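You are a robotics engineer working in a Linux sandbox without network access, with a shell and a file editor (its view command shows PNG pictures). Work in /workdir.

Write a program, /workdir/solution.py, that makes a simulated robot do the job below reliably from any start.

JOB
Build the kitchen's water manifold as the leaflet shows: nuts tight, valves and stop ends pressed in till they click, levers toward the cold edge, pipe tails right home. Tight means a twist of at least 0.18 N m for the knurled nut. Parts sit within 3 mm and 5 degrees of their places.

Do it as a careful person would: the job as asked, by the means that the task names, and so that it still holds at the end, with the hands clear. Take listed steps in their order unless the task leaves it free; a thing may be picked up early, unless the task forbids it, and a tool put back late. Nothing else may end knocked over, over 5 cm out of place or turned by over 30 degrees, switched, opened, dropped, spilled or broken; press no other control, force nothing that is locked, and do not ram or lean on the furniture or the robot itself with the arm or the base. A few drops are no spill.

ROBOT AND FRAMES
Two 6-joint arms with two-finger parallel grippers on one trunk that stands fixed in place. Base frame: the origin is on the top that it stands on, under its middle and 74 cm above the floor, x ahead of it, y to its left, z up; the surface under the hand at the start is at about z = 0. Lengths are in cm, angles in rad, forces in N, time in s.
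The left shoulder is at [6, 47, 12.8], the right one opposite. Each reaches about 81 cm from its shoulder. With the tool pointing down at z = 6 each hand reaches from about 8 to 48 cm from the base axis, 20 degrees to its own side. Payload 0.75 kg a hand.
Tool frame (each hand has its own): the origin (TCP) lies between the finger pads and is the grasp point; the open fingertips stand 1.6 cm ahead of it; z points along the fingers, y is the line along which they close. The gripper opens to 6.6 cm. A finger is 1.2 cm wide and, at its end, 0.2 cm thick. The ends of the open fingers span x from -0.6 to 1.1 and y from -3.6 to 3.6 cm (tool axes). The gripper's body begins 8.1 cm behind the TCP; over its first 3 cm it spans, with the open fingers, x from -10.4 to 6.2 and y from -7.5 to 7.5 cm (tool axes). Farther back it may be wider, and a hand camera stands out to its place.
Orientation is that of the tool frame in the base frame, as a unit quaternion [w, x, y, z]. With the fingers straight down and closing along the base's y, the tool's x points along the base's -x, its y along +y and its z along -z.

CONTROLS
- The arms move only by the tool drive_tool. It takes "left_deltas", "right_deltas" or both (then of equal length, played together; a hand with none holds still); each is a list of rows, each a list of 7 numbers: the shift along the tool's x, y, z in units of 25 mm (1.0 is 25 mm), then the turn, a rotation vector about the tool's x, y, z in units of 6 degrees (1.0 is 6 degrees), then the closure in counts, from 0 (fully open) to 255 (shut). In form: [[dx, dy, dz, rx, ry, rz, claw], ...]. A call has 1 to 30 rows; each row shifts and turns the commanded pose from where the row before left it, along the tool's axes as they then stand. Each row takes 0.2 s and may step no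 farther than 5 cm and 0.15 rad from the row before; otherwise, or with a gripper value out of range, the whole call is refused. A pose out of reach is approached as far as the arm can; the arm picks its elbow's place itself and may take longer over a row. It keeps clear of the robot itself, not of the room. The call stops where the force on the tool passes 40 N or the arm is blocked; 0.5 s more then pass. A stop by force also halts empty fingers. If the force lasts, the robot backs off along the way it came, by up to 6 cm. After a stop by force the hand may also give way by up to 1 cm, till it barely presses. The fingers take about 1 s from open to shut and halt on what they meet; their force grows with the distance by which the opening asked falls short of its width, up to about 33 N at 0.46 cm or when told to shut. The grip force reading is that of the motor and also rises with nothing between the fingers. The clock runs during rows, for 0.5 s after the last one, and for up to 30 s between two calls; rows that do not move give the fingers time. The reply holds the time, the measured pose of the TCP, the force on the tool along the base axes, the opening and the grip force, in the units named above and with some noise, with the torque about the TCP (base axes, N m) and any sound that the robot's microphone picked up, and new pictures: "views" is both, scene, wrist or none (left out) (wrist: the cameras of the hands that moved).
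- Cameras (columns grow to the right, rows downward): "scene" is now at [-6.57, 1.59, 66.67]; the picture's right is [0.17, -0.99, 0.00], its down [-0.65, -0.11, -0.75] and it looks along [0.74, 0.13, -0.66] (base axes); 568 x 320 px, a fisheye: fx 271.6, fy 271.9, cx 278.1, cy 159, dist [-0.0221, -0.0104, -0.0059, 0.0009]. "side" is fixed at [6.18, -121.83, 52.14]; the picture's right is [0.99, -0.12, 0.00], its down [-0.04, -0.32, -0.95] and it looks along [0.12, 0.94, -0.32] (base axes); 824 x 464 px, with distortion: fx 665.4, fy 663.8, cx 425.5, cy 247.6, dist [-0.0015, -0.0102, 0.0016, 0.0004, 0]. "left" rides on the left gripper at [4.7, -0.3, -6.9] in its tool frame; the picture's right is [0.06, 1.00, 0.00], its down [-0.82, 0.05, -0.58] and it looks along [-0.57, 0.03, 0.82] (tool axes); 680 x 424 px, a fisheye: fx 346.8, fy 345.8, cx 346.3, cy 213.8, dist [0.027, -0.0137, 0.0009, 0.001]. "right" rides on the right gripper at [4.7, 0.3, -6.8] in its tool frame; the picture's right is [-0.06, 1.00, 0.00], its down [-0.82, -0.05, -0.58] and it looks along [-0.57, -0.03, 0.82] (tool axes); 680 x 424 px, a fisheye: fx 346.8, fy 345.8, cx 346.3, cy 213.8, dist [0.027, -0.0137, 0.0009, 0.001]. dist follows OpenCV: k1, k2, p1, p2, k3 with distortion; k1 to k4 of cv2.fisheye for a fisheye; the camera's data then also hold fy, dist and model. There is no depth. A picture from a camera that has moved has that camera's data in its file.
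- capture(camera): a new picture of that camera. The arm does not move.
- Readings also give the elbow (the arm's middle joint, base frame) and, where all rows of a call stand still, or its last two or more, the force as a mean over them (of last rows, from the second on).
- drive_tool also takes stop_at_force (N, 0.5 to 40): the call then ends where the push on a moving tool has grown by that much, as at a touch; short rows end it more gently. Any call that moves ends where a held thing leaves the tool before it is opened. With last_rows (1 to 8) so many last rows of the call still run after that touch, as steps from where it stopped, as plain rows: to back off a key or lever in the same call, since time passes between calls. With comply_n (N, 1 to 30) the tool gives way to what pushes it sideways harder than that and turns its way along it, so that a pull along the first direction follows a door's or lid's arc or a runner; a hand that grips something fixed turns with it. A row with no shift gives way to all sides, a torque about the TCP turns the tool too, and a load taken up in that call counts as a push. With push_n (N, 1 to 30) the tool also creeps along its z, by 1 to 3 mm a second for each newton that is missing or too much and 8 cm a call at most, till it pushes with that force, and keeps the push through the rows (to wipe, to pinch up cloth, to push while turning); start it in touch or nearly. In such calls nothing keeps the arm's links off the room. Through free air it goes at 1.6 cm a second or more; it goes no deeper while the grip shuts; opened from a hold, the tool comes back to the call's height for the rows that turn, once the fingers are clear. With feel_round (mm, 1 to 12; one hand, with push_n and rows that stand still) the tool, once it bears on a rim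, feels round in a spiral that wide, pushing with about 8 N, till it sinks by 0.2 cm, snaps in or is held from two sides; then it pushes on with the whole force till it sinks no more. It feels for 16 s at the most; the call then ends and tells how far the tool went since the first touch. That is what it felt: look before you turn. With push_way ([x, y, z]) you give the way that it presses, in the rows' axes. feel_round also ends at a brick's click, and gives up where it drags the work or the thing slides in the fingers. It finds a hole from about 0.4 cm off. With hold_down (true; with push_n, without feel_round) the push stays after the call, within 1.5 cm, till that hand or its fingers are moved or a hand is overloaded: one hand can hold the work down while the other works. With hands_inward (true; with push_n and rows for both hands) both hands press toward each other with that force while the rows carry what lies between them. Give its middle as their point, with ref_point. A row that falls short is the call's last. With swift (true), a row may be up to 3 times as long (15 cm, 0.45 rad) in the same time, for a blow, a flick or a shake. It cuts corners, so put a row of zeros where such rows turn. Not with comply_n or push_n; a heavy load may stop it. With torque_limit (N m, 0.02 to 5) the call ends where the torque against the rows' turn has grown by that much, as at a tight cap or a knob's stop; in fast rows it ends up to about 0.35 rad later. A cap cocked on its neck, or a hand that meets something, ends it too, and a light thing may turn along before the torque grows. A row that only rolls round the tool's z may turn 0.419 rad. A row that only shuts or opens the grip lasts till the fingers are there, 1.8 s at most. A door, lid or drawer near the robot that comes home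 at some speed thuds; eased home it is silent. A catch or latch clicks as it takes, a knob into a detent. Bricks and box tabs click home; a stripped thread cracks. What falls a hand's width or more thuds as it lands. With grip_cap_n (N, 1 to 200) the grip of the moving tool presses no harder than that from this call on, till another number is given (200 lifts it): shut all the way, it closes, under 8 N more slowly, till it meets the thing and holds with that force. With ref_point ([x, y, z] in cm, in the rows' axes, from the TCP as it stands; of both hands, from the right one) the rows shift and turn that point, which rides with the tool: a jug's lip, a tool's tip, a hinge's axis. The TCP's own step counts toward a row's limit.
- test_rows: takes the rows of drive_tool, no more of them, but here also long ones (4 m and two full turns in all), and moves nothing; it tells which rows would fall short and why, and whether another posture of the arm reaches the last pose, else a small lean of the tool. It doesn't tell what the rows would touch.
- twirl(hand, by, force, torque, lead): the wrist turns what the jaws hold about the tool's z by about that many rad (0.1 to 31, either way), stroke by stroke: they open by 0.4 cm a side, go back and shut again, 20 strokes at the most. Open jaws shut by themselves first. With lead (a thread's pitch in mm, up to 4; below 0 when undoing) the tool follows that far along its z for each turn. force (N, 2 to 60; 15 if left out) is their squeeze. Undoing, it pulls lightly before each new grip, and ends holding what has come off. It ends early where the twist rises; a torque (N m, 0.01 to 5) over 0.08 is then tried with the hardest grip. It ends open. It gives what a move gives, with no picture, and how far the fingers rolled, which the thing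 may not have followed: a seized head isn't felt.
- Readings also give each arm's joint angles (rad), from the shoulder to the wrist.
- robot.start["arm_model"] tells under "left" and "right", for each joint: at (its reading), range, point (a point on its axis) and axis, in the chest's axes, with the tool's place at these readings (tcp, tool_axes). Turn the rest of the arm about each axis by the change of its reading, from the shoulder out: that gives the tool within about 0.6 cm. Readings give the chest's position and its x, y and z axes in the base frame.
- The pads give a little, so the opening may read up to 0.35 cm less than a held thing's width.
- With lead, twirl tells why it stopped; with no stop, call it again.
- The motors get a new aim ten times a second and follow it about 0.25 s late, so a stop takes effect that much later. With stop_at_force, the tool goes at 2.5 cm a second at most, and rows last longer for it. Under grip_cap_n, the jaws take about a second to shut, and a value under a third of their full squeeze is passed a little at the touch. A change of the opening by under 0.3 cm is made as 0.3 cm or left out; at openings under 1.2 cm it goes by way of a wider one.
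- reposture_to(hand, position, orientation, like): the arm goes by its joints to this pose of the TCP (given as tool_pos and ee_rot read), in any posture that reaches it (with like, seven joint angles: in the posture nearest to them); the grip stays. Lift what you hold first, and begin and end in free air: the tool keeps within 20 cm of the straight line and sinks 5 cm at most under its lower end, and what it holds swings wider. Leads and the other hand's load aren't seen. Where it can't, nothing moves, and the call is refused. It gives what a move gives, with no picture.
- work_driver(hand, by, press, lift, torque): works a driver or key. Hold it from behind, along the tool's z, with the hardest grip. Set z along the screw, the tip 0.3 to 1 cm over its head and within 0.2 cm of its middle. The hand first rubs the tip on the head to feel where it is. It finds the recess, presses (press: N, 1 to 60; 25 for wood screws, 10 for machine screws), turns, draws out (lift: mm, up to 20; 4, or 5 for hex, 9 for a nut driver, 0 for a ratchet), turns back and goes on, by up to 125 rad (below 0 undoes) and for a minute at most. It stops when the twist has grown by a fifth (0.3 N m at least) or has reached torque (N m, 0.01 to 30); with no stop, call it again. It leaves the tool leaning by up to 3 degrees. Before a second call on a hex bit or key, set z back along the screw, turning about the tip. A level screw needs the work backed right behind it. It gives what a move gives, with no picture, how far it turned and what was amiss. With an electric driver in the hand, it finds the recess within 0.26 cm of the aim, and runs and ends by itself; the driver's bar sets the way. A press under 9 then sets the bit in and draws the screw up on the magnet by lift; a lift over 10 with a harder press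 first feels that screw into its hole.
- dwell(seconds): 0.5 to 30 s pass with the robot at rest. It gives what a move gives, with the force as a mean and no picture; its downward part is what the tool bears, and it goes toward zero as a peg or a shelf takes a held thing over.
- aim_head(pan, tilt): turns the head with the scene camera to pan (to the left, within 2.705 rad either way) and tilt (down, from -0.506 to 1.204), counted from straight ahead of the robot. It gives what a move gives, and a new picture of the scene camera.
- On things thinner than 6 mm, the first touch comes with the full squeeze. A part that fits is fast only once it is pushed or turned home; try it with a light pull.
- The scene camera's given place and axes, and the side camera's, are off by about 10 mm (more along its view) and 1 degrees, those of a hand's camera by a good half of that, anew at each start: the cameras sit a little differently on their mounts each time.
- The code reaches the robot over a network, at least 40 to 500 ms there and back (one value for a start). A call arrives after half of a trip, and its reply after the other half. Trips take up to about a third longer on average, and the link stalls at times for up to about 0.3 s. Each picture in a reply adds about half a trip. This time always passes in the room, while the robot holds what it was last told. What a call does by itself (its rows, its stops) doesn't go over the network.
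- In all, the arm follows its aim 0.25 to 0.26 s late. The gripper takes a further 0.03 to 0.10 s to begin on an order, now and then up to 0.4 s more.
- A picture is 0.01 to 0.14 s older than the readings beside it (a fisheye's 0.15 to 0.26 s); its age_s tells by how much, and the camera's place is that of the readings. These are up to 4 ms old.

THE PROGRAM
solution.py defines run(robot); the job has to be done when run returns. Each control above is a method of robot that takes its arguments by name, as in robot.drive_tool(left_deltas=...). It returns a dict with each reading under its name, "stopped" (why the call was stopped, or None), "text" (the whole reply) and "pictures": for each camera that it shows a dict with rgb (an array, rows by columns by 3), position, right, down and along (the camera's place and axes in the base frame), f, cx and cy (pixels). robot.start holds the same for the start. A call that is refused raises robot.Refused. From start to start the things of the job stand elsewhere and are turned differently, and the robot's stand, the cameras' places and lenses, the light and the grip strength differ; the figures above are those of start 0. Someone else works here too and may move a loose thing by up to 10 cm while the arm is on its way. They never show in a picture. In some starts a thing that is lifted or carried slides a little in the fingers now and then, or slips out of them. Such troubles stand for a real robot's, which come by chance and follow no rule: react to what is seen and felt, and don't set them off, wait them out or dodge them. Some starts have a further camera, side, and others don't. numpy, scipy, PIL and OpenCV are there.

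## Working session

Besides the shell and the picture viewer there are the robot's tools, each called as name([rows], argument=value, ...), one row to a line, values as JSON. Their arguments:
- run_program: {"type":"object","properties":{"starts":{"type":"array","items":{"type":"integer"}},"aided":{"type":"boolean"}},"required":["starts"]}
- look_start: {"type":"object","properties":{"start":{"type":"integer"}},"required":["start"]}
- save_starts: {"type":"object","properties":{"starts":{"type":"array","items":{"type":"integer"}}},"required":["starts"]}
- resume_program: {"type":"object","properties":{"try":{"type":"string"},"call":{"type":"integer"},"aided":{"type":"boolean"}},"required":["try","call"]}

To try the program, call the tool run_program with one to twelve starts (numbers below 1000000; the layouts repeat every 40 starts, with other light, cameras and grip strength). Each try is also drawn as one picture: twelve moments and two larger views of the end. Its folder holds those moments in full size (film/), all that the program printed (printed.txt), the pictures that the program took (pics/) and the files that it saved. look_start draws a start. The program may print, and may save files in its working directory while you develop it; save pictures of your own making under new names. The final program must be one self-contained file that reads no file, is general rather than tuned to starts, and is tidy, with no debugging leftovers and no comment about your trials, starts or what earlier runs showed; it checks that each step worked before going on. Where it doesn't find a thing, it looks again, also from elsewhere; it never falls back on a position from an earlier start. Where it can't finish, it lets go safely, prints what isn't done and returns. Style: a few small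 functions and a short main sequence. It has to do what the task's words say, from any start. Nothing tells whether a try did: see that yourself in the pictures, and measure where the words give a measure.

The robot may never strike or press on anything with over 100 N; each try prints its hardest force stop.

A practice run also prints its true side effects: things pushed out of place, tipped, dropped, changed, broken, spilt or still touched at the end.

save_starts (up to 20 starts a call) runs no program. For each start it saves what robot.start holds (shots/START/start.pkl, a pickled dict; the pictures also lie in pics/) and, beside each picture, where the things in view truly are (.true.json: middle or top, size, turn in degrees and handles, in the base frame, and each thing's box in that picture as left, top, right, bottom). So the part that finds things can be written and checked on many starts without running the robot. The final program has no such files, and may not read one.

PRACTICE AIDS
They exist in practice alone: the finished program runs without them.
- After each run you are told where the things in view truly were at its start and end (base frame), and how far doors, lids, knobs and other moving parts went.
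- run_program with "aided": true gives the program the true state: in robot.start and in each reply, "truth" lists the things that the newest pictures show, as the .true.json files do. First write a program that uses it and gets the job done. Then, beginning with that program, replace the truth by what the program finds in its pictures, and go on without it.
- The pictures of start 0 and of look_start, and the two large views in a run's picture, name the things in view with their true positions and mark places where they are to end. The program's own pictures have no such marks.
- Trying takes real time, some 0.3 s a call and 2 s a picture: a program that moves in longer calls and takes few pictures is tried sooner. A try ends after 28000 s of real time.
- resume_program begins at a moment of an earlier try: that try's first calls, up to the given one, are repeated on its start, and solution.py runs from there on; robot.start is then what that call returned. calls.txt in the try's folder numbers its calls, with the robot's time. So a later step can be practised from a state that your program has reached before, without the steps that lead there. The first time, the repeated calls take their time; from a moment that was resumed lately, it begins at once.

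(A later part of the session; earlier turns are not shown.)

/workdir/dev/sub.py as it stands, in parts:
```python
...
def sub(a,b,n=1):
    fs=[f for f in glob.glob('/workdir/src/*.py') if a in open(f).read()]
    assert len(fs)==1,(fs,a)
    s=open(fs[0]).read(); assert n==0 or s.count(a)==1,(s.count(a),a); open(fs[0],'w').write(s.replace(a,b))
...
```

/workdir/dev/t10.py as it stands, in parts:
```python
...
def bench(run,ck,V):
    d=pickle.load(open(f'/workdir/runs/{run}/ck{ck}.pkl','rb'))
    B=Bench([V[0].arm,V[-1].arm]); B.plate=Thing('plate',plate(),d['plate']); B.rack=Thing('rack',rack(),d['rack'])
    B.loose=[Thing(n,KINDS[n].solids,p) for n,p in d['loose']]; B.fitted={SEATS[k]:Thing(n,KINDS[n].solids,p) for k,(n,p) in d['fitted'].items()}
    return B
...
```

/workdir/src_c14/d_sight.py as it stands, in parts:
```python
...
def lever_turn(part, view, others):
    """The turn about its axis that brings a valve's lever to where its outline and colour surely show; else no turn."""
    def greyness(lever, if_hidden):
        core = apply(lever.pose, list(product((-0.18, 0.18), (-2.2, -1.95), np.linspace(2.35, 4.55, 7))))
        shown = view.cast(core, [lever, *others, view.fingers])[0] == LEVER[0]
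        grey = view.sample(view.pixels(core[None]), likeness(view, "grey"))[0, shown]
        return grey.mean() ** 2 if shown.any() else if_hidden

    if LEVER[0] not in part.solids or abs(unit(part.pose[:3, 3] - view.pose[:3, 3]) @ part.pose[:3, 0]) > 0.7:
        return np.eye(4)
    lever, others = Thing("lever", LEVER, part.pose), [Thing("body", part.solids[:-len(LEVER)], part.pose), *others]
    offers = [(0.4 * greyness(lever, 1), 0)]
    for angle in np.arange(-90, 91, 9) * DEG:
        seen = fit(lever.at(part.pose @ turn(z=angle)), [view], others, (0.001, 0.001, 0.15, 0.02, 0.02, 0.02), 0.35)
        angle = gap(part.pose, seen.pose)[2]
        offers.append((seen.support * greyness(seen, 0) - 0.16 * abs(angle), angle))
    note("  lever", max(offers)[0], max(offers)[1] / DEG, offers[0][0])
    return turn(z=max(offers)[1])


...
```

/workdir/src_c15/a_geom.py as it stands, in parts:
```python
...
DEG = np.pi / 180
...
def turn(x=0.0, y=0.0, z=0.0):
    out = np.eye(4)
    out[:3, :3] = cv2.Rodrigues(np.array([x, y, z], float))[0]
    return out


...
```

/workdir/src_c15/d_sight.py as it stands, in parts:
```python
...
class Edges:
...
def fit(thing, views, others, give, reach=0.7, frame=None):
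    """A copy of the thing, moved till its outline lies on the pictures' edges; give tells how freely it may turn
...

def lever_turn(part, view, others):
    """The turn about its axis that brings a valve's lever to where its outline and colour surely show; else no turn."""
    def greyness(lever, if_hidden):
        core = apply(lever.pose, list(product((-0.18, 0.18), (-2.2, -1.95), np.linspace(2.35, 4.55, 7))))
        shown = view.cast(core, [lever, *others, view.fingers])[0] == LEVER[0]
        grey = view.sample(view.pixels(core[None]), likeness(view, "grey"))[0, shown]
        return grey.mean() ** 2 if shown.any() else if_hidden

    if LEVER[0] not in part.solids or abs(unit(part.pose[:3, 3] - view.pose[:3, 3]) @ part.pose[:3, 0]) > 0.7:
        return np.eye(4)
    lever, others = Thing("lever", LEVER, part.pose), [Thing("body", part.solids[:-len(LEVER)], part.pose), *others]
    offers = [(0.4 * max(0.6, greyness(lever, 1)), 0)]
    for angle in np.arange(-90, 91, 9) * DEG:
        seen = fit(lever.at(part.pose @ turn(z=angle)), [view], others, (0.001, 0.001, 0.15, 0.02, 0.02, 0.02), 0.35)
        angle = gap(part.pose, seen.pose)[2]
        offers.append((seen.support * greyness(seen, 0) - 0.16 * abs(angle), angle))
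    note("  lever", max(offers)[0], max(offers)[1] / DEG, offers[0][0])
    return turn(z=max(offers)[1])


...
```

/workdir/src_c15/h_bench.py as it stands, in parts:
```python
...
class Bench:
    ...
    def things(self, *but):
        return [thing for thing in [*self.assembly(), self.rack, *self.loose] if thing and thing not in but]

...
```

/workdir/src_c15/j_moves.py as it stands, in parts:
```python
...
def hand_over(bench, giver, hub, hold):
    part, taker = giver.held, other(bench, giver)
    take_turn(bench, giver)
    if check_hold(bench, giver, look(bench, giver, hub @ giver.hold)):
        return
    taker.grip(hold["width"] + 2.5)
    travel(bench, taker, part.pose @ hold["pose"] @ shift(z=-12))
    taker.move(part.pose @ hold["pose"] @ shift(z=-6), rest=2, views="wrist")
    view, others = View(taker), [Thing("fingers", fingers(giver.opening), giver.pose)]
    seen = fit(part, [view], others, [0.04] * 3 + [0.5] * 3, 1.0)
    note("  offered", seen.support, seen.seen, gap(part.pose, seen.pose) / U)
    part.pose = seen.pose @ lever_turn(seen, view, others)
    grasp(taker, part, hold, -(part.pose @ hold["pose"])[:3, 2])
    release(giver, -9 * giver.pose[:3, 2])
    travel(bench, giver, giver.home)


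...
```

```bash
cd /workdir; cat src/k_job.py src/z_main.py; cat dev/build.sh dev/full.py dev/logger.py dev/sub.py
```

```text
# ---------------------------------------------------------------- the job

PATIENCE, NUT_POST, EASY_REACH = 9, 2.3, 55.0


def draw_near(bench, x):
    """Draws the empty plate a little nearer by its stud at x, if neither hand can reach that from straight above."""
    stud = apply(bench.plate.pose, (x, 0, 4))
    arm = min(bench.arms, key=lambda arm: norm((arm.shoulder - stud)[:2]) - 1.5 * arm.sign)
    way = (arm.shoulder - stud) * (1, 1, 0)
    if norm(way) < EASY_REACH + 1.2:
        return
    tool = hand_pose(stud, heading(-way), 0.4) @ inv(shift(*PAD))
    take_turn(bench, arm)
    arm.grip(3)
    travel(bench, arm, shift(z=3) @ tool)
    arm.move(tool, pace=0.6)
    arm.grip(0)
    arm.move(shift(*unit(way) * min(4.5, norm(way) - EASY_REACH + 0.5)) @ tool, pace=0.3)
    note("  drawn", (arm.pose - tool)[:3, 3], arm.opening, arm.force)
    arm.width = 2
    release(arm, 4 * UP)
    view = look(bench, arm, facing(middle(bench.plate), heading(-way), 0.1, 27))
    seen = sight_plate(view, bench.plate, 7, heading(bench.plate.pose[:, 0]) + np.arange(-30, 31, 4) * DEG)
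    if not seen:
        raise Mishap("the plate is not to be seen")
    note("DRAWN", gap(bench.plate.pose, seen.pose) / U, norm((apply(seen.pose, (x, 0, 4)) - arm.shoulder)[:2]))
    bench.plate.pose = seen.pose
    bench.locate([bench.plate], view)


def targets(bench, seat, part):
    """The poses in which the part fits the seat. A nut may start with a slight lean."""
    pose, leans = bench.seat_pose(seat), [np.eye(4)]
    for arm in bench.arms if seat.name == "nut" else []:
        axis = np.cross(unit((inv(pose) @ shift(*arm.shoulder))[:3, 3] * (1, 1, 0)), -UP)
        leans += [turn(*axis * angle * DEG) for angle in (2, 4, 6)]
    poses = np.concatenate([pose @ lean @ KINDS[seat.name].symmetry for lean in leans])
    return poses[[np.argmin([norm(gap(pose, part.pose)) for pose in poses])]] if bench.seat_of(part) else poses


def choose(bench):
    """The next seat and its part: one that has entered its seat, one that is in hand, or the easiest to bring."""
    parts, costs = [arm.held for arm in bench.arms if arm.held] or bench.loose, {}
    for part in filter(bench.seat_of, parts):
        return bench.seat_of(part), part
    for seat in bench.due_seats():
        if min(costs.values(), default=np.inf) > 2 * REGRIP and seat not in map(bench.seat_of, bench.loose):
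            costs |= {(seat, part): Route(bench, part, targets(bench, seat, part)).plan()[0]
                      for part in parts if part.name == seat.name}
    if min(costs.values(), default=np.inf) == np.inf:
        raise Mishap(f"no {bench.due_seats()[0].name} is to be had")
    return min(costs, key=costs.get)


def free_rolls(bench, arm, tool):
    """The ends of the longest roll that the hand can make about its axis without coming near anything."""
    relief, now = Relief(bench.obstacles(arm.held)), arm.wound(arm.joints_for(tool))
    rolls = np.linspace(-2.8, 2.8, 57)
    free = [relief.headroom(apply(tool @ turn(z=roll - now), skin(HAND_BODY, 1.5)), 0.9).min() > 0 for roll in rolls]
    first, last = max(np.flatnonzero(np.diff(np.r_[0, free, 0])).reshape(-1, 2), key=np.ptp, default=(0, 0))
    if last - first < 5:
        raise Mishap("there is no room to turn the nut")
    return rolls[first], rolls[last - 1]


def proves_tight(arm):
    """Turns on by tiny steps, and tells whether the twist stays well above what is asked."""
    twists = [0, 0]
    while len(twists) < 18 and min(twists[-2:]) < 0.34:
        arm.nudge(0.025)
        twists.append(arm.twist)
    note("  twists", np.array(twists), arm.opening)
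    return np.minimum(twists[1:], twists[:-1]).max() > 0.26


def start_nut(bench, arm, seat, place, first, last):
    """Sets the held nut on its stud and turns it about its own axis till it has caught. Returns its true place."""
    for _ in range(3):
        place = place @ turn(z=arm.wound(arm.joints_for(place @ arm.hold)) - first)
        place = enter(bench, arm, place, bench.assembly(), seat.force, seat.short)
        goal = place @ arm.hold
        arm.move(shift(*(arm.pose - goal)[:3, 3] - 0.3 * UP) @ goal)
        arm.wind(last, inv(arm.hold)[:3, 3], torque_limit=0.15)
        if withstands_pull(arm):
            return place
        arm.move(shift(z=2) @ arm.pose, pace=1.0)
    raise Mishap("the nut does not catch the thread")


def flank(arm, post):
    """Brings the open fingers round the nut: low enough to hold it, and clear of the clamp under it."""
    post = post @ turn(z=arm.wound(arm.joints) - arm.wound(arm.joints_for(post))) @ shift(-0.1)
    for _ in range(4):
        miss = (arm.pose - post)[:3, 3]
        note("  flank", miss)
        if norm(miss[:2]) < 0.27 and abs(miss[2]) < 0.22:
            return
        arm.settle(post, UP, 0.15, slack=0.15)
        arm.bear(0)
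    if abs(arm.pose - post)[2, 3] > 0.35:
        raise Mishap("the fingers do not come round the nut")


def drawn_in(arm, post):
    """Slackens the arm that grips the nut. Returns the post, moved to where the fingers have drawn the hand."""
    arm.bear(0)
    if abs(arm.opening + 0.08 - arm.width) > 0.22:
        raise Mishap("the fingers are not on the nut")
    closing = arm.pose[:3, 1]
    return shift(*closing * (closing @ (arm.pose - post)[:3, 3])) @ post


def screw_on(bench, arm, seat, place):
    """Turns the held nut down, stroke by stroke, till it is tight right from the start of a stroke."""
    first, last = free_rolls(bench, arm, place @ arm.hold)
    if not (bench.seat_of(arm.held) and withstands_pull(arm)):
        place = start_nut(bench, arm, seat, place, first, last)
    arm.held.pose, arm.held = shift(z=0.4) @ bench.seat_pose(seat), None
    post = place @ hand_pose((0, 0, NUT_POST), 0)
    for _ in range(int(80 / (last - first)) + 3):
        post = drawn_in(arm, post)
        arm.grip(arm.width + 1.5 * SPARE)
        flank(arm, post)
        arm.wind(first)
        flank(arm, post)
        arm.grip(0)
        post = drawn_in(arm, post)
        stopped = arm.wind(last, torque_limit=0.12) or arm.twist > 0.17
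        note("  stroke", (arm.pose - post)[:3, 3], (post - place)[:2, 3], arm.twist, arm.opening, stopped, arm.wound(arm.joints) - first)
        if stopped and arm.wound(arm.joints) < first + 0.6 and proves_tight(arm):
            return
    raise Mishap("the nut does not get tight")


def bed(bench, arm, seat, place):
    """Lowers a manifold into its cradles clear of their high end wall, and then slides it up to that wall."""
    goal = enter(bench, arm, place @ shift(-0.3), bench.assembly(), seat.force, seat.short) @ shift(0.5) @ arm.hold
    for _ in range(3):
        arm.bear(0)
        arm.move(shift(z=min(0.2, arm.pose[2, 3] - goal[2, 3])) @ goal, pace=0.2)
        sink(arm, goal, seat.force)
        if gap(goal @ inv(arm.hold), arm.held.pose)[3] > -0.25:
            break


def put_in(bench, arm, seat, place):
    """Lets the held part down into its seat, or sets it right if it has entered that already."""
    if bench.seat_of(arm.held):
        sink(arm, place @ arm.hold, seat.force)
    else:
        place = enter(bench, arm, place, bench.assembly(), seat.force, seat.short)
    if seat.step >= PUSH_FITS:
        shove(arm, place @ arm.hold, 34 if seat.step in CLICKING else 25)


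def press_home(bench, arm, seat, part):
    """Presses on the part's rim with both fingertips."""
    tool, top = arm.pose_at(arm.aim), apply(part.pose, (0, 0, part.high[2]))
    tip, proud = np.subtract(TIP, (np.clip(6 * tool[2, 0], -0.45, 0.45), 0, 0)), part.pose[2, 3] - seat.z
    goal = shift(*top - proud * UP - apply(tool, tip)) @ tool
    arm.grip(1.2 if seat.name == "pipe" else 1.7)
    arm.settle(shift(z=proud + 0.8) @ goal, UP, 0.1, tip)
    sink(arm, goal, 8)
    shove(arm, goal)
    arm.bear(0)
    arm.move(shift(z=proud + 0.8) @ goal, pace=0.6)
    arm.grip(part.high[0] * 2 + SPARE)
    part.pose = bench.seat_pose(seat)


def inspect(bench, seat, part, view):
    """Finds how the part sits in its seat; returns how far it is off its place."""
    bench.locate([*bench.assembly(), part], view)
    seen = best_fit(part, view, bench.things(part), (0.02, 0.02, 0.03, 0.5, 0.5, 0.3), part.pose)
    if seen.support < 0.35 or not bench.seat_of(seen):
        raise Mishap(f"the {part.name} is not in its seat")
    part.pose = seen.pose @ lever_turn(seen, view, bench.things(part))
    miss = gap(bench.seat_pose(seat), part.pose)
    note("RESULT", *seat[1:4], seen.support, seen.seen, miss / U)
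    return miss


def is_home(bench, arm, seat, part, pressed_hard):
    """Draws the hand back from the part that it has let go, and tells whether that is right down in its seat."""
    place = bench.seat_pose(seat)
    part.pose = shift(z=np.clip(part.pose[2, 3] - place[2, 3], 0, 1)) @ place
    arm.move(arm.pose_at(arm.aim) @ shift(z=-6.5), rest=2, views="wrist")
    miss = inspect(bench, seat, part, View(arm))
    looks_home = miss[5] + abs(miss[1]) * part.high[0] < seat.high
    return Arm.clicked or looks_home and pressed_hard if seat.step in CLICKING else looks_home


def is_square(bench, seat, part):
    if "valve" in part.name:
        inspect(bench, seat, part, from_cold_edge(bench, part))
    return abs(gap(bench.seat_pose(seat), part.pose)[2]) < 3 * DEG or len(KINDS[part.name].symmetry) > 2


def seat_part(bench, seat, part):
    arm, place = carry(bench, part, targets(bench, seat, part))
    {1: bed, NUTS: screw_on}.get(seat.step, put_in)(bench, arm, seat, place)
    release(arm, 2.5 * way_up(arm.pose))
    for presses in range(3):
        if is_home(bench, arm, seat, part, presses == 2):
            return
        if seat.step < PUSH_FITS or presses == 2:
            raise Mishap(f"the {part.name} is not home")
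        press_home(bench, arm, seat, part)


def install(bench):
    seat, part = choose(bench)
    bench.latest = part
    for _ in range(3):
        seat_part(bench, seat, part)
        if is_square(bench, seat, part):
            return bench.accept(seat, part)
    raise Mishap(f"the {part.name} is not square")


def clear_hands(bench, keep):
    """Draws the hands back from the work. A part that is not in a seat is kept in hand, or else laid down."""
    for arm in sorted(bench.arms, key=lambda arm: bool(arm.held)):
        if arm.held and not bench.seat_of(arm.held):
            arm.bear(0)
            arm.move(shift(z=3) @ arm.pose, pace=1.0)
            if keep:
                continue
            lay_down(bench, arm)
        elif not arm.at_home():
            arm.width = max(arm.opening, arm.width * bool(arm.held))
            release(arm, -9 * arm.pose[:3, 2])
        travel(bench, arm, arm.home)


def work(bench):
    """Gets ready, as far as that is needed at first or after a mishap, and fits the next part."""
    if bench.failures:
        clear_hands(bench, keep=bench.failures % 4)
    if not bench.plate:
        bench.plate = calibrate(bench.arms)
        calibrated(bench)
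    if not bench.rack or bench.failures and not any(arm.held for arm in bench.arms):
        survey(bench)
        for x in (-STUD, STUD) if not bench.fitted and bench.failures < 3 else ():
            draw_near(bench, x)
        checkpoint(bench)
    install(bench)


def build(bench):
    setbacks = Mishap, bench.arms[0].robot.Refused, ValueError, cv2.error
    while len(bench.fitted) < len(SEATS) and bench.failures < PATIENCE:
        try:
            work(bench)
            bench.failures = 0
        except setbacks as setback:
            print("Trying again:", setback)
            note("MISHAP", setback, "" if isinstance(setback, Mishap) else traceback.format_exc())
            bench.failures += 1
        checkpoint(bench)
    with suppress(*setbacks):
        clear_hands(bench, keep=False)
    left = [seat.name for seat in SEATS if seat not in bench.fitted]
    print("Not fitted: " + ", ".join(left) if left else "The manifold is built.")


def run(robot):
    build(Bench([Arm(robot, "left"), Arm(robot, "right")]))
#!/bin/bash
# usage: build.sh [experiment.py]
cd /workdir
if [ -n "$1" ]; then cat src/[a-x]_*.py dev/logger.py "$@" > solution.py; else cat src/*.py > solution.py; fi
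def main(robot):
    build(Bench([Arm(robot, "left"), Arm(robot, "right")]))

import pickle, sys, time, traceback
np.set_printoptions(precision=2, suppress=True, linewidth=200)
class Logger:
    def __init__(s,robot):
        s._r=robot; s.start=robot.start; s.Refused=robot.Refused; s.log=[('start',{},s.strip(robot.start))]; s.truth=robot.start.get('truth'); s.n=0
    def strip(s,r):
        r=dict(r); r['pictures']={k:{a:b for a,b in v.items() if a!='rgb'} for k,v in r.get('pictures',{}).items()}; return r
    def __getattr__(s,n):
        def f(**kw):
            r=getattr(s._r,n)(**kw); s.log.append((n,kw,s.strip(r))); s.truth=r.get('truth',s.truth); s.n+=1; return r
        return f
    def save(s): pickle.dump(s.log,open('log.pkl','wb'))
LOG=[]
def run(robot):
    robot=Logger(robot); LOG.append(robot)
    try: main(robot)
    except Exception: note('CRASH',traceback.format_exc()); print(traceback.format_exc()[-500:])
    finally: robot.save(); print('calls',robot.n,'cpu %.0f'%time.process_time())
def note(*a):
    with open('notes.txt','a') as f: print(LOG[0].n+LOG[0].n0,*[round(float(x),2) if isinstance(x,(float,np.floating)) else x for x in a],file=f)
def checkpoint(B):
    if not B.rack: return
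    r=B.arms[0].robot; T=lambda t:(t.name,t.pose)
    pickle.dump(dict(arms=[{k:getattr(a,k) for k in ('offsets','mount','trim','claw','command','aim','lead','known','hold','width')}|{'held':B.loose.index(a.held) if a.held else None} for a in B.arms],plate=B.plate.pose,rack=B.rack.pose,behind=B.fixtures[1].pose,loose=[T(t) for t in B.loose],fitted={SEATS.index(s):T(t) for s,t in B.fitted.items()}),open('ck%d.pkl'%(r.n+r.n0),'wb'))
    note('checkpoint',len(B.fitted),'t=%.0f'%B.arms[0].robot.log[-1][2]['time'],'cpu=%.0f'%time.process_time()); r.save()
Logger.n0=0
def restore(robot,f):
    d=pickle.load(open('/workdir/runs/'+f,'rb')); arms=[Arm(robot,'left'),Arm(robot,'right')]; robot.n0=int(f.split('ck')[-1][:-4])
    B=Bench(arms); B.plate=Thing('plate',plate(),d['plate']); B.rack=Thing('rack',rack(),d['rack']); B.fixtures.append(Thing('behind',TRAY_AND_LEAFLET,d['behind']))
    B.loose=[Thing(n,KINDS[n].solids,p) for n,p in d['loose']]; B.fitted={SEATS[k]:Thing(n,KINDS[n].solids,p) for k,(n,p) in d['fitted'].items()}
    for a,s in zip(arms,d['arms']): a.__dict__.update(s); a.held=None if s['held'] is None else B.loose[s['held']]
    pickle.dump({a.side:(a.offsets,a.mount) for a in arms}|{'plate':B.plate.pose},open('cal.pkl','wb'))
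    return B
def calibrated(B):
    pickle.dump({a.side:(a.offsets,a.mount) for a in B.arms}|{'plate':B.plate.pose},open('cal.pkl','wb')); note('calibrated')
U=np.array([DEG]*3+[1]*3)
import glob
def sub(a,b,n=1):
    fs=[f for f in glob.glob('/workdir/src/*.py') if a in open(f).read()]
    assert len(fs)==1,(fs,a)
    s=open(fs[0]).read(); assert n==0 or s.count(a)==1,(s.count(a),a); open(fs[0],'w').write(s.replace(a,b))
def func(name,new):
    """replace a top-level function or a method by name (def line prefix)"""
    import re
    hits=[]
    for f in glob.glob('/workdir/src/*.py'):
        s=open(f).read()
        for m in re.finditer(r'^( *)def %s\('%name,s,re.M): hits.append((f,s,m))
    assert len(hits)==1,(name,len(hits))
    f,s,m=hits[0]; ind=len(m.group(1))
    e=re.compile(r'\n+(?= {0,%d}[^ \n])|\n+\Z'%ind).search(s,m.end())
    open(f,'w').write(s[:m.start()]+new.strip('\n')+s[e.start():] if new.strip() else s[:m.start()]+s[e.end():])
```

```bash
cd /workdir; cat src/e_arm.py src/f_calib.py
```

```text
# ---------------------------------------------------------------- arms

UPPER, FORE, HAND, CRANK = np.hypot(5.95, 30), 30.0, 19.975, np.arctan2(5.95, 30)
JOINT_LOW = np.array([-2.9, -1.2, 0.45, -2.2, 0.3, -2.98])
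JOINT_HIGH = np.array([2.9, 1.18, 2.8, 2.2, 2.14, 2.98])
DRAG = np.array([0.17, 0.96, 0.35, 0.14, 0.19, 0.2]) * DEG
HOOK = np.array([0.9, 1.0, 1.2, 1.1, 1.1, 1.1]) * DEG
STIFFNESS = np.array([100, 290, 370, 50, 60, 12]) * 100.0
SHOULDER = np.array([0, 1, 0, 0, 0, 0])
ROW_UNITS = np.array([6 * DEG] * 3 + [2.5] * 3)
OVERREACH, MOST_TRIM, TRIM_GAIN = 0.07, 2 * DEG, 0.6 + 0.4 * SHOULDER
FULL_OPENING, CAMERA = 6.6, np.array([4.7, 0, -6.8])


def lower_limits(load):
    """The joints' lower limits. With a manifold the elbow has to stay well bent, or its friction reads as a blow."""
    return JOINT_LOW + (0, 0, 0.4 * bool(load and "manifold" in load.name), 0, 0, 0)


class Arm:
    """One arm. Its readings are corrected by joint offsets and a camera mount that calibrate() finds,
    and its commands lead each joint by the friction that it drags and the load that bends it."""
    clicked = False  # Shared, as the robot has one microphone.

    def __init__(self, robot, side):
        self.robot, self.side, self.sign = robot, side, 1 if side == "left" else -1
        self.shoulder, self.home = np.array([6.0, 47.0 * self.sign, 12.8]), hand_pose((34, 52 * self.sign, 27), 0)
        self.offsets, self.mount = np.zeros(6), np.eye(4)
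        self.claw, self.held, self.hold, self.width = 0, None, None, 0.0
        self.take(robot.start)
        self.restart()

    def take(self, reply):
        w, x, y, z = reply[self.side + "_ee_rot"]
        self.reading = shift(*reply[self.side + "_tool_pos"]) @ turn(*Rotation.from_quat([x, y, z, w]).as_rotvec())
        self.joints = np.delete(reply[self.side + "_joint angles"], 2)
        self.opening, self.reply = reply[self.side + "_opening"], reply
        self.twist = -self.reading[:3, 2] @ reply[self.side + "_wrist_torque"]
        self.force = np.array(reply[self.side + "_force"])
        heard = " ".join(line for line in reply["text"].splitlines() if line.startswith("heard"))
        Arm.clicked = "snap" in heard or Arm.clicked and "pop" not in heard
        if self.held:
            self.held.pose = self.pose @ inv(self.hold)

    def restart(self):
        self.command, self.aim, self.known = self.reading, self.joints, False
        self.lead, self.trim, self.press = np.zeros(6), np.zeros(6), 0.0

    def heed(self, reply):
        """Takes the reply to a move; returns why the arm stopped short, or None."""
        self.take(reply)
        if reply["stopped"]:
            note("  STOP", reply["stopped"][:70], self.pose[:3, 3])
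            self.restart()
        if self.held and self.opening < self.width - 0.6:
            name, self.held = self.held.name, None
            raise Mishap(f"the {name} slipped out of the fingers")
        return reply["stopped"]

    def reposture(self, command):
        """Goes by the joints to a command that is near; returns whether the robot has taken it."""
        x, y, z, w = Rotation.from_matrix(command[:3, :3]).as_quat()
        try:
            reply = self.robot.reposture_to(hand=self.side, position=command[:3, 3].tolist(),
                                            orientation=[w, x, y, z], like=np.insert(self.joints, 2, 0).tolist())
        except self.robot.Refused as why:
            note("  REFUSED", str(why)[:200])
            return False
        self.command = command
        self.heed(reply)
        return True

    def align(self):
        """Tells the robot the command afresh, as it drifts over many rows and is lost at a stop."""
        if not self.known:
            self.command, self.known = self.reading, True
        self.reposture(self.command)

    def forward(self, q):
        s = -self.sign
        return (shift(*self.shoulder) @ turn(z=s * q[0]) @ turn(y=q[1]) @ shift(5.95, 0, 30) @ turn(y=q[2])
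                @ shift(z=FORE) @ turn(z=s * q[3]) @ turn(y=q[4]) @ turn(z=s * q[5]) @ shift(z=HAND))

    def pose_at(self, q):
        return self.forward(q + self.offsets)

    def joints_for(self, poses):
        x, y, z = np.moveaxis(poses[..., :3, 3] - HAND * poses[..., :3, 2] - self.shoulder, -1, 0)
        swing, s = np.arctan2(y, x), -self.sign
        bend = np.arccos(np.clip((x * x + y * y + z * z - UPPER ** 2 - FORE ** 2) / (2 * UPPER * FORE), -1, 1))
        rise = np.arctan2(np.hypot(x, y), z) - np.arctan2(FORE * np.sin(bend), UPPER + FORE * np.cos(bend))
        east, north, up = np.moveaxis(poses[..., :3, :3], (-2, -1), (0, 1))
        out, across = east * np.cos(swing) + north * np.sin(swing), north * np.cos(swing) - east * np.sin(swing)
        cos, sin = np.cos(rise + bend), np.sin(rise + bend)
        under, along = out * cos - up * sin, out * sin + up * cos
        return np.stack([s * swing, rise - CRANK, bend + CRANK, s * np.arctan2(across[2], under[2]),
                         np.arccos(np.clip(along[2], -1, 1)), s * np.arctan2(along[1], -along[0])], -1) - self.offsets

    def room(self, poses, load=None):
        """How far (rad) the joints stay inside their working range at these poses; below 0 is out of reach."""
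        q = self.joints_for(poses)
        return np.minimum(q - lower_limits(load), JOINT_HIGH - q).min(-1)

    def within_reach(self, pose, slack=0.0):
        """The pose, drawn toward the shoulder if the arm is too short for it."""
        inward = unit((self.shoulder - pose[:3, 3]) * (1, 1, 0))
        least = lower_limits(self.held)[2] - slack
        while self.joints_for(pose)[2] < least and inward @ (self.shoulder - pose[:3, 3]) > 20:
            pose = shift(*inward / 4) @ pose
        return pose

    def sag(self, q, press=0.0):
        """How far the arm's weight, less the force with which it presses down, bends each joint."""
        def energy(q):
            tool = self.pose_at(q)
            return 480 * np.cos(q[1] + CRANK) + (10.6 - press) * tool[2, 3] - 8.1 * HAND * tool[2, 2]
        return (energy(q) - np.array([energy(q + nudge) for nudge in 1e-4 * np.eye(6)])) / 1e-4 / STIFFNESS

    def correction(self, q):
        return self.pose_at(q) @ inv(self.forward(q))

    @property
    def pose(self):
        return self.correction(self.joints) @ self.reading

    def at_home(self):
        return norm(self.pose[:3, 3] - self.home[:3, 3]) < 5

    def path(self, goals, pace=3.0):
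        """Joint angles, a row each, along straight lines through the goals where the joints allow it."""
        rows = [self.aim]
        for goal in goals:
            a, b, start = rows[-1], self.joints_for(goal), self.pose_at(rows[-1])
            count = int(np.ceil(max(norm(goal[:3, 3] - start[:3, 3]) / pace, abs(b - a).sum() / 0.25,
                                    norm(gap(start, goal)[:3]) / 0.1, abs(b - a)[5] / 0.1, 1)))
            shares = np.linspace(0, 1, count + 1)[1:, None]
            swung = a + shares * (b - a)
            straight = np.array([self.pose_at(q) for q in swung])
            straight[:, :3, 3] = start[:3, 3] + shares * (goal[:3, 3] - start[:3, 3])
            rows += list(self.joints_for(straight) if self.room(straight).min() > -0.05 else swung)
        return rows[1:]

    def drive(self, rows, views="none", **options):
        deltas = {self.side + "_deltas": [[*map(float, row), self.claw] for row in rows]}
        return self.heed(self.robot.drive_tool(**deltas, views=views, **options))

    def aim_at(self, q):
        """Takes the joint angles as the new aim; returns the command that gets the arm there.
        A joint that gives way to its load drags the more, the greater that load is."""
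        self.lead, self.aim = np.clip(self.lead + (q - self.aim) / (0.15 * DEG), -1, 1), q
        strain = 0.3 * self.sag(q) - 0.27 * DEG * SHOULDER
        return self.forward(q + DRAG * self.lead + strain * (1 + self.lead) + self.trim - self.sag(q, self.press))

    def glide(self, q):
        """Goes by the joints to angles that are near, which is more exact than going by rows."""
        self.known = True
        if not self.reposture(self.aim_at(q)):
            self.follow([q])
        elif not self.known:
            raise Mishap(f"the {self.side} arm met something")

    def follow(self, path, rest=0, views="none", **options):
        """Goes along the joint angles. Returns whether the torque limit, if one is given, ended the move."""
        if not self.known:
            self.align()
        rows = []
        for q in [*path, *[path[-1]] * rest]:
            first, six = self.command, gap(self.command, self.aim_at(q))
            count = int(np.ceil(max(norm(six[:3]) / 0.145, norm(six[3:]) / 4.8, 1)))
            for share in np.linspace(0, 1, count + 1)[1:]:
                rows.append(np.roll(gap(self.command, first @ step(share * six)) / ROW_UNITS, 3))
                self.command = first @ step(share * six)
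        for first in range(0, len(rows), 30):
            if stop := self.drive(rows[first:first + 30], views if first + 30 >= len(rows) else "none", **options):
                if "torque grew" not in stop:
                    raise Mishap(f"the {self.side} arm met something")
                return True
        return False

    def move(self, *goals, pace=3.0, **options):
        self.follow(self.path([self.within_reach(goal, OVERREACH) for goal in goals], pace), **options)

    def settle(self, goal, way, tolerance, point=(0, 0, 0), slack=0.3):
        """Brings a point of the tool to its place, within the tolerance across the way and the slack along it,
        with each joint ready to go on against the way. While it misses, it backs off along the way and comes again."""
        if self.room(goal, self.held) < -OVERREACH:
            raise Mishap(f"the {self.side} arm does not reach its place")
        q = self.joints_for(goal)
        away = q - self.joints_for(shift(*-way) @ goal)
        self.follow(self.path([goal], 1.2))
        for _ in range(4):
            miss = apply(self.pose, point) - apply(goal, point)
            note("  settle", miss, (q - self.joints) / DEG, self.trim / DEG)
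            if norm(np.cross(miss, way)) < tolerance and abs(miss @ way) < slack:
                break
            hook = np.maximum(HOOK, abs(away)) * np.where(abs(away) > 0.2 * DEG, np.sign(away), np.where(self.lead > 0, -1, 1))
            shortfall = (q - self.joints) * (self.lead * hook < -0.5 * HOOK)
            self.trim = np.clip(self.trim + TRIM_GAIN * shortfall, -MOST_TRIM, MOST_TRIM)
            for share in 1, 0.3, 0:
                self.glide(q + share * hook)
        if norm(apply(self.pose, point) - apply(goal, point)) > 0.8:
            raise Mishap(f"the {self.side} arm does not get to its place")

    def wound(self, q):
        """How far the hand is rolled in the sense that tightens."""
        return -self.sign * q[5]

    def wind(self, angle, about=(0, 0, 0), **options):
        """Rolls the hand to this angle, keeping a point of the tool where it is."""
        end, centre = np.r_[self.aim[:5], -self.sign * angle], apply(self.pose_at(self.aim), about)
        poses = map(self.pose_at, np.linspace(self.aim, end, 2 + int(norm(end - self.aim) / 0.13))[1:])
        return self.follow([self.joints_for(shift(*centre - apply(pose, about)) @ pose) for pose in poses], **options)

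    def nudge(self, angle):
        """Turns the command a little about the hand's axis."""
        self.command = self.command @ turn(z=angle)
        self.drive([(0, 0, 0, 0, 0, angle / ROW_UNITS[0])])

    def bear(self, force):
        """Presses straight down with this force, and no other, from where the hand stands.
        Only the shoulder is led past its friction, so the other joints hold still."""
        self.aim = np.where(SHOULDER, self.joints, self.aim) if self.press and force else self.joints
        self.lead, self.trim, self.press = np.sign(force) * SHOULDER, np.zeros(6), force
        self.follow([self.aim], rest=1)

    def grip(self, opening, views="none"):
        self.claw = int(round(255 * np.clip(1 - opening / FULL_OPENING, 0, 1)))
        self.drive(np.zeros((2, 6)), views)


# ---------------------------------------------------------------- calibration

WORKPLACE, CLEAR_OF_TRUNK = np.array([28.0, 4.0, 0.0]), 14
PLATE_MARKS = [("red", 0.81), ("blue", 0.81)]
MOUNT_SPREAD = np.array([0.5 * DEG] * 3 + [0.5, 0.5, 1.0])
OFFSET_SPREAD = np.array([1.2, 0.4, 0.4, 3, 3, 3]) * DEG


def sight_fingers(view):
    starts = [view.fingers.at(view.tool @ shift(x, 0, z)) for x in (-0.7, 0.7) for z in (-1.6, 0, 1.6)]
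    return max((fit(start, [view], [], [0.02] * 3 + [1] * 3, 1.0) for start in starts), key=lambda f: f.support)


def sight_plate(view, guess, doubt, yaws):
    area = [(middle - doubt, middle + doubt) for middle in guess.pose[:2, 3]]
    poses = search(guess.at(np.eye(4)), PLATE_MARKS, [view], area, yaws, 3)
    fits = [fit(guess.at(pose), [view], [], [0.1] * 3 + [2] * 3, 0.9) for _, pose in poses]
    return max((f for f in fits if f.support > 0.7 and f.seen > 100), key=lambda f: f.support * f.seen, default=None)


def adjust(arms, plate, sightings):
    """Finds the joint offsets, the camera mounts and the plate's pose that explain the sightings best."""
    def settle(x):
        plate.pose = flat @ shift(*x[:2]) @ turn(z=x[2])
        for arm, own in zip(arms, x[3:].reshape(-1, 12)):
            arm.offsets, arm.mount = own[:6], step(own[6:])

    def misses(x):
        settle(x)
        return np.concatenate([
            root @ gap(view.told @ view.arm.mount @ seen,
                       view.reading if name == "fingers" else inv(view.arm.correction(view.joints)) @ plate.pose)
            for view, name, seen, root in sightings])

    flat = shift(*plate.pose[:2, 3]) @ turn(z=heading(plate.pose[:, 0]))
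    spread = np.concatenate([[10, 10, 0.5]] + [OFFSET_SPREAD, MOUNT_SPREAD] * len(arms))
    x = np.zeros(len(spread))
    for _ in range(8):
        x, _ = improve(lambda x: misses(x) / 6, x, spread, 0.4)
    return misses(x)


def sighting(view, thing):
    floor = np.diag([0.1 * DEG] * 3 + [0.02] * 3) ** 2
    doubt = inv(thing.certainty + 1e-3 * np.eye(6)) + floor
    return view, thing.name, inv(view.pose) @ thing.pose, np.linalg.cholesky(inv(doubt)).T


def facing(target, azimuth, lean, distance, roll=0.0, slant=0.34):
    """A tool pose whose camera sees the target this far away, and by the slant off the fingers' direction."""
    pose = hand_pose((0, 0, 0), azimuth, lean) @ turn(x=roll)
    return shift(*(target - apply(pose, CAMERA + distance * np.array([-np.sin(slant), 0, np.cos(slant)])))) @ pose


TOUR = [(0, .45, 0), (-.7, .1, .3), (-1.5, -.1, -.3), (-1.6, .4, .2), (-.6, -.4, 0), (0, .1, -.35), (.7, -.3, .3),
        (1.6, .1, -.3), (1.5, -.4, .2), (.7, .5, 0), (.2, .6, .3), (-.4, .6, -.3)]


def calibrate(arms):
    """Each hand looks at its own fingers, and at the plate from many sides. Returns the plate."""
    board, sightings, known = Thing("plate", plate(), shift(*WORKPLACE)), [], False
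    for arm in arms:
        arm.move(arm.home)
    for arm in arms:
        views = []
        for swing, lean, roll in TOUR * 2:
            middle = board.pose[:3, 3]
            goal = arm.within_reach(facing(middle, heading(middle - arm.shoulder) + swing, lean, 27, roll))
            if len(views) == len(TOUR) or arm.room(goal) < 0 or (goal @ shift(z=-HAND))[0, 3] < CLEAR_OF_TRUNK:
                continue
            arm.move(goal, rest=2, views="wrist")
            view = View(arm)
            if len(views) < 2:
                sightings.append(sighting(view, sight_fingers(view)))
                adjust(arms, board, sightings)
                view.place()
            yaws = heading(board.pose[:, 0]) + np.arange(-8, 9, 4) * DEG if known else np.arange(0, 360, 5) * DEG
            seen = sight_plate(view, board, 7 if known else 20, yaws)
            if seen:
                board.pose, known = seen.pose, True
                views.append(view)
                sightings.append(sighting(view, seen))
                misses = adjust(arms, board, sightings)
                note("cal", arm.side, round(seen.support, 2), seen.seen, np.median(abs(misses)), abs(misses).max())
        arm.move(arm.home)
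    return board
```

```bash
cd /workdir/dev; cat > /tmp/e1.py <<'EOF'
from sub import *
sub('''def lever_turn(part, view, others):
    """The turn about its axis that brings a valve's lever to where its outline and colour surely show; else no turn."""''',
'''def lever_turn(part, view, others, most=90):
    """The turn about its axis, by at most so many degrees, that brings a valve's lever to where its outline and colour
    surely show; else no turn."""''')
sub("offers = [(0.4 * max(0.6, greyness(lever, 1)), 0)]","offers = [(0.4 * greyness(lever, 1), 0)]")
sub("np.arange(-90, 91, 9) * DEG:\n        seen = fit(lever","np.arange(-most, most + 1, 9) * DEG:\n        seen = fit(lever")
sub("    part.pose = seen.pose @ lever_turn(seen, view, bench.things(part))\n    arm.hold","    part.pose = seen.pose @ lever_turn(seen, view, bench.things(part), 27)\n    arm.hold")
sub("part.pose = seen.pose @ lever_turn(seen, view, others)","part.pose = seen.pose @ lever_turn(seen, view, others, 27)")
EOF
python3 /tmp/e1.py; cd ..; grep -n "lever_turn" src/*.py; grep -nE "held|MISHAP|RESULT|gripped|plan|spot" runs/039_start314/notes.txt | head -40; cat dev/t42.py
```

```text
src/d_sight.py:142:def lever_turn(part, view, others):
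src/j_moves.py:53:    part.pose = seen.pose @ lever_turn(seen, view, bench.things(part))
src/j_moves.py:158:    part.pose = seen.pose if seat else seen.pose @ lever_turn(seen, view, bench.things(part))
src/j_moves.py:187:    part.pose = seen.pose @ lever_turn(seen, view, others)
src/k_job.py:178:    part.pose = seen.pose @ lever_turn(seen, view, bench.things(part))
91:77 plan cold manifold 8.26 left lean 24.0 [16.25 -8.75  0.  ] False
93:80   spot cold manifold 0.83 218 [ 0.43 -0.77 -0.18 -0.03  0.11  0.01]
96:87   gripped 2.57 [ 0.14  0.05  0.48 -0.06 -0.08  0.02] [ 0.22 -0.03  0.47 -0.04 -0.09  0.07] [0.8 1.3 6.9]
98:91   held 0.7 144 [ 0.06 14.11 -0.75 -0.12 -0.02  0.16]
99:91 MISHAP the cold manifold has slid in the fingers 
102:95 plan cold manifold 4.31 left lean 38.06 [ 16.25 -20.75   0.  ] False
105:97 MISHAP the left arm met something 
108:102 plan cold manifold 5.07 left lean 38.06 [ 16.25 -20.75   0.  ] False
110:104   held 0.52 90 [-0.16 11.62  0.42  0.14 -0.01 -0.08]
111:104 MISHAP the cold manifold has slid in the fingers 
114:108 plan cold manifold 5.82 left lean 33.92 [32.  0. 22.] True
117:110 MISHAP the left arm met something 
122:117 MISHAP the left arm met something 
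125:122 plan cold manifold 5.37 left lean 33.92 [32.  0. 22.] True
128:124 MISHAP the left arm met something 
131:129 plan cold manifold 7.02 left lean 33.92 [22.  0. 22.] True
134:131 MISHAP the left arm met something 
137:136 plan cold manifold 7.52 left lean 33.92 [22.  0. 22.] True
139:138   held 0.76 279 [  0.12 -27.94   0.23  -0.1   -0.03   0.15]
140:138 plan cold manifold 5.77 left lean 21.74 [19.25 -8.75  0.  ] False
142:140   held 0.81 275 [-0.12  0.04  0.12  0.07  0.07  0.02]
143:142   held 0.84 276 [ 0.27  0.07 -0.06  0.   -0.02 -0.03]
150:161 plan cold manifold 2.05 right lean 7.8 [29.45 -1.09  1.44] False
153:166   spot cold manifold 0.76 250 [-0.08  0.38  0.23  0.11 -0.16 -0.02]
156:173   gripped 2.57 [ 0.14 -0.07 -0.19  0.11 -0.02 -0.03] [ 0.02 -0.06 -0.21  0.09 -0.05  0.07] [ 3.4  4.9 10.6]
158:177   held 0.8 238 [-0.45 -1.17  0.07 -0.01 -0.01 -0.  ]
160:179   held 0.82 251 [ 0.21  0.4   0.03  0.05  0.02 -0.04]
175:208 RESULT cold manifold 0 -4.0 0.87 249 [ 0.22  0.04 -0.04 -0.02  0.01 -0.05]
177:208 plan hot manifold 0.05 left lean 0.05 [29.7   6.91  1.41] False
180:214   spot hot manifold 0.91 219 [ 0.36  0.73 -0.41 -0.04 -0.03  0.07]
183:221   gripped 2.57 [ 0.01  0.06  0.18 -0.02 -0.01  0.04] [ 0.02  0.05  0.19 -0.01 -0.04  0.13] [-0.3  1.1  8.5]
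185:224   held 0.13 238 [-0.15 -4.95  0.29 -0.36 -0.02  0.45]
187:226   held 0.09 247 [-0.    1.23  2.93 -0.14  0.06  0.37]
194:243   held 0.32 189 [ 0.13 48.78  2.14  1.18  0.08 -0.01]
195:243 MISHAP the hot manifold has slid in the fingers 
198:247 plan hot manifold 2.66 left lean 44.84 [29.7   6.87  1.38] False
200:249   STOP stopped in row 18 (left hand): the held thing left the tool; the comma [28.05  6.84 10.4 ]
201:249 MISHAP the hot manifold slipped out of the fingers 
277:309 plan hot manifold 0.35 left lean 0.28 [29.68  6.88  1.37] False
279:312   spot hot manifold 0.49 199 [ 1.56 -1.15 -0.11  0.1  -0.05  0.01]
from t10 import *
import lib,re,os
# t42.py [-v] RUN[:call] ... : re-run surveys offline
verbose='-v' in sys.argv
def survey_at(run,c):
    cks=sorted(int(f.split('ck')[-1][:-4]) for f in glob.glob(f'/workdir/runs/{run}/ck*.pkl'))
    W=runviews(run,0,c,12 if run<'031' else 15)[0]; prev=[k for k in cks if k<c]
    B=bench(run,prev[-1] if prev else c,W); B.fixtures.append(Thing('b',TRAY_AND_LEAFLET,B.rack.pose)); B.failures=int(bool(prev))
    B.plate.pose=bench(run,c,W).plate.pose
    if not prev: B.loose=[]
    return B,W
def truth(run):
    s=int(run.split('start')[1])%40; T={}
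    for f in glob.glob(f'/workdir/shots/{s}/pics/*.true.json'):
        d=json.load(open(f))
        for t in (d['things'] if isinstance(d,dict) else d): T[(t['name'],tuple(t['centre']))]=t
    return list(T.values())
if __name__=='__main__':
  lib.note=lambda *a:(print(*a) if verbose else None)
  for arg in [a for a in sys.argv[1:] if a[0]!='-']:
    run,_,only=arg.partition(':')
    calls=[(int(l.split()[0]),l.split('missing')[1].strip()) for l in open(f'/workdir/runs/{run}/notes.txt') if 'SURVEY' in l]
    for k,(c,was) in enumerate(calls):
        if only and only!='f' and c!=int(only) or only=='f' and k or k>2 and not only: continue
        B,W=survey_at(run,c); t0=time.process_time(); B.recognise(W)
        odd=[(t.name,middle(t).round(1).tolist(),round(t.support,2),round(t.pose[2,2],1)) for t in B.loose if t.support<.7 or not upright(t) and t.name!='blue valve']
        if not k:
            for t in truth(run):
                if t['name']=='bridge clamp':
                    m=min([x for x in B.loose if x.name=='clamp'],key=lambda x:norm(middle(x)-t['centre']),default=None)
                    if m is None or norm(middle(m)-t['centre'])>1.3 or upright(m)!=(t['tilt']<90): odd.append(('CLAMP WRONG',t['centre'],t['tilt']))
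        print(run,c,'%.0fs'%(time.process_time()-t0),'was',was,'now',{n:B.missing(n) for n in KINDS if B.missing(n)},odd,flush=True)Traceback (most recent call last):
  File "/tmp/e1.py", line 1, in <module>
    from sub import *
ModuleNotFoundError: No module named 'sub'
```

```bash
cd /workdir; for r in runs/039_*; do echo $r $(grep -E "^[0-9]+ +held" $r/notes.txt | awk '{print $3}' | sort -n | head -5 | tr '\n' ' '); done; ls runs | tail -40 | tr '\n' ' '
```

```text
runs/039_start282 0.52 0.56 0.59 0.6 0.62
runs/039_start284 0.55 0.57 0.58 0.61 0.61
runs/039_start290 0.52 0.54 0.59 0.59 0.6
runs/039_start296 0.58 0.58 0.59 0.64 0.65
runs/039_start299 0.53 0.59 0.59 0.61 0.61
runs/039_start300 0.49 0.51 0.53 0.54 0.57
runs/039_start301 0.55 0.56 0.58 0.59 0.6
runs/039_start302 0.39 0.5 0.56 0.57 0.57
runs/039_start305 0.53 0.58 0.62 0.62 0.64
runs/039_start309 0.46 0.56 0.57 0.61 0.63
runs/039_start310 0.58 0.6 0.62 0.64 0.66
runs/039_start314 0.09 0.13 0.27 0.27 0.29
032_start228 032_start230 032_start232 032_start233 032_start235 032_start236 032_start237 032_start238 032_start239 033_start228 034_start228 035_start233 036_start242 036_start250 036_start259 036_start260 036_start261 036_start262 036_start263 036_start266 036_start268 036_start270 036_start273 036_start274 037_start2 038_start21 038_start22 038_start34 039_start282 039_start284 039_start290 039_start296 039_start299 039_start300 039_start301 039_start302 039_start305 039_start309 039_start310 039_start314 
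```

```bash
cd /workdir/dev; PYTHONPATH=. python3 /tmp/e1.py; cd ..; grep -n "lever_turn" src/*.py; sed -n 177,205p runs/039_start314/notes.txt | cut -c1-200; cat dev/t6.py; cd dev; python3 t6.py 039_start314:214,224,226,243
```

```text
src/d_sight.py:142:def lever_turn(part, view, others, most=90):
src/j_moves.py:53:    part.pose = seen.pose @ lever_turn(seen, view, bench.things(part), 27)
src/j_moves.py:158:    part.pose = seen.pose if seat else seen.pose @ lever_turn(seen, view, bench.things(part))
src/j_moves.py:187:    part.pose = seen.pose @ lever_turn(seen, view, others, 27)
src/k_job.py:178:    part.pose = seen.pose @ lever_turn(seen, view, bench.things(part))
208 plan hot manifold 0.05 left lean 0.05 [29.7   6.91  1.41] False
209   travel right [ 34. -52.  27.] 0 34.0
213   travel left [32.52 33.17 11.76] 0 18.0
214   spot hot manifold 0.91 219 [ 0.36  0.73 -0.41 -0.04 -0.03  0.07]
216   settle [-0.12  0.06  0.02] [ 0.03  0.03 -0.07 -0.19 -0.43  0.66] [0. 0. 0. 0. 0. 0.]
219   settle [-0.01  0.05 -0.07] [-0.03 -0.08 -0.07  0.22  0.14 -0.26] [ 0.02  0.03 -0.04 -0.11 -0.26  0.39]
221   gripped 2.57 [ 0.01  0.06  0.18 -0.02 -0.01  0.04] [ 0.02  0.05  0.19 -0.01 -0.04  0.13] [-0.3  1.1  8.5]
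223   travel left [31.22  6.88  9.16] 0 23.0
224   held 0.13 238 [-0.15 -4.95  0.29 -0.36 -0.02  0.45]
224   locate plate 0.67 206 [-0.27 -0.03  0.15  0.04 -0.01 -0.03] [ 0.02 -0.  ]
226   held 0.09 247 [-0.    1.23  2.93 -0.14  0.06  0.37]
226   locate plate 0.73 218 [-0.25  0.16  0.05 -0.01 -0.04 -0.  ] [-0.01 -0.04]
227   settle [0.03 0.04 0.74] [-0.01  1.03 -0.16  0.06 -0.21  0.69] [0. 0. 0. 0. 0. 0.]
230   settle [0.35 0.01 0.71] [ 0.39  0.63  0.47  0.06 -0.44 -0.23] [-0.01  0.   -0.1   0.04 -0.12  0.41]
233   settle [ 0.24 -0.1   0.7 ] [ 0.16  0.63  0.36  0.   -0.32 -0.06] [ 0.23  0.63  0.19  0.07 -0.39  0.28]
236   settle [ 0.2  -0.1   0.68] [ 0.16  0.63  0.24  0.   -0.21 -0.06] [ 0.32  1.27  0.4   0.07 -0.58  0.24]
240   lower 0.0 [-0.33 -0.44 -0.08  0.06 -0.16  2.73] [ 1.8  2.5 29.4] 
243   held 0.32 189 [ 0.13 48.78  2.14  1.18  0.08 -0.01]
243 MISHAP the hot manifold has slid in the fingers 
243 checkpoint 1 t=563 cpu=157
244   travel right [ 34. -52.  27.] 0 3.0
247 plan hot manifold 2.66 left lean 44.84 [29.7   6.87  1.38] False
248   travel left [28.15  6.79 10.46] 2 27.36
249   STOP stopped in row 18 (left hand): the held thing left the tool; the comma [28.05  6.84 10.4 ]
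249 MISHAP the hot manifold slipped out of the fingers 
249 checkpoint 1 t=583 cpu=158
254   travel left [34. 52. 27.] 0 24.0
256   travel right [ 34. -52.  27.] 0 3.0
259   travel left [49.89 64.3  24.46] 0 23.0
from lib import *
# t6.py RUN:call[,call] ... : wrist pictures (centre crop)
ims=[]
for arg in sys.argv[1:]:
    run,cs=arg.split(':'); log=loadrun(run)
    for c in map(int,cs.split(',')):
        for s,p in log[c][2]['pictures'].items():
            im=cv2.imread(p['file'])[40:400,130:560].copy(); cv2.putText(im,f'{run[-3:]} {c} {s}',(5,20),0,.6,(0,255,0),2); ims.append(im)
save(ims,3)
```

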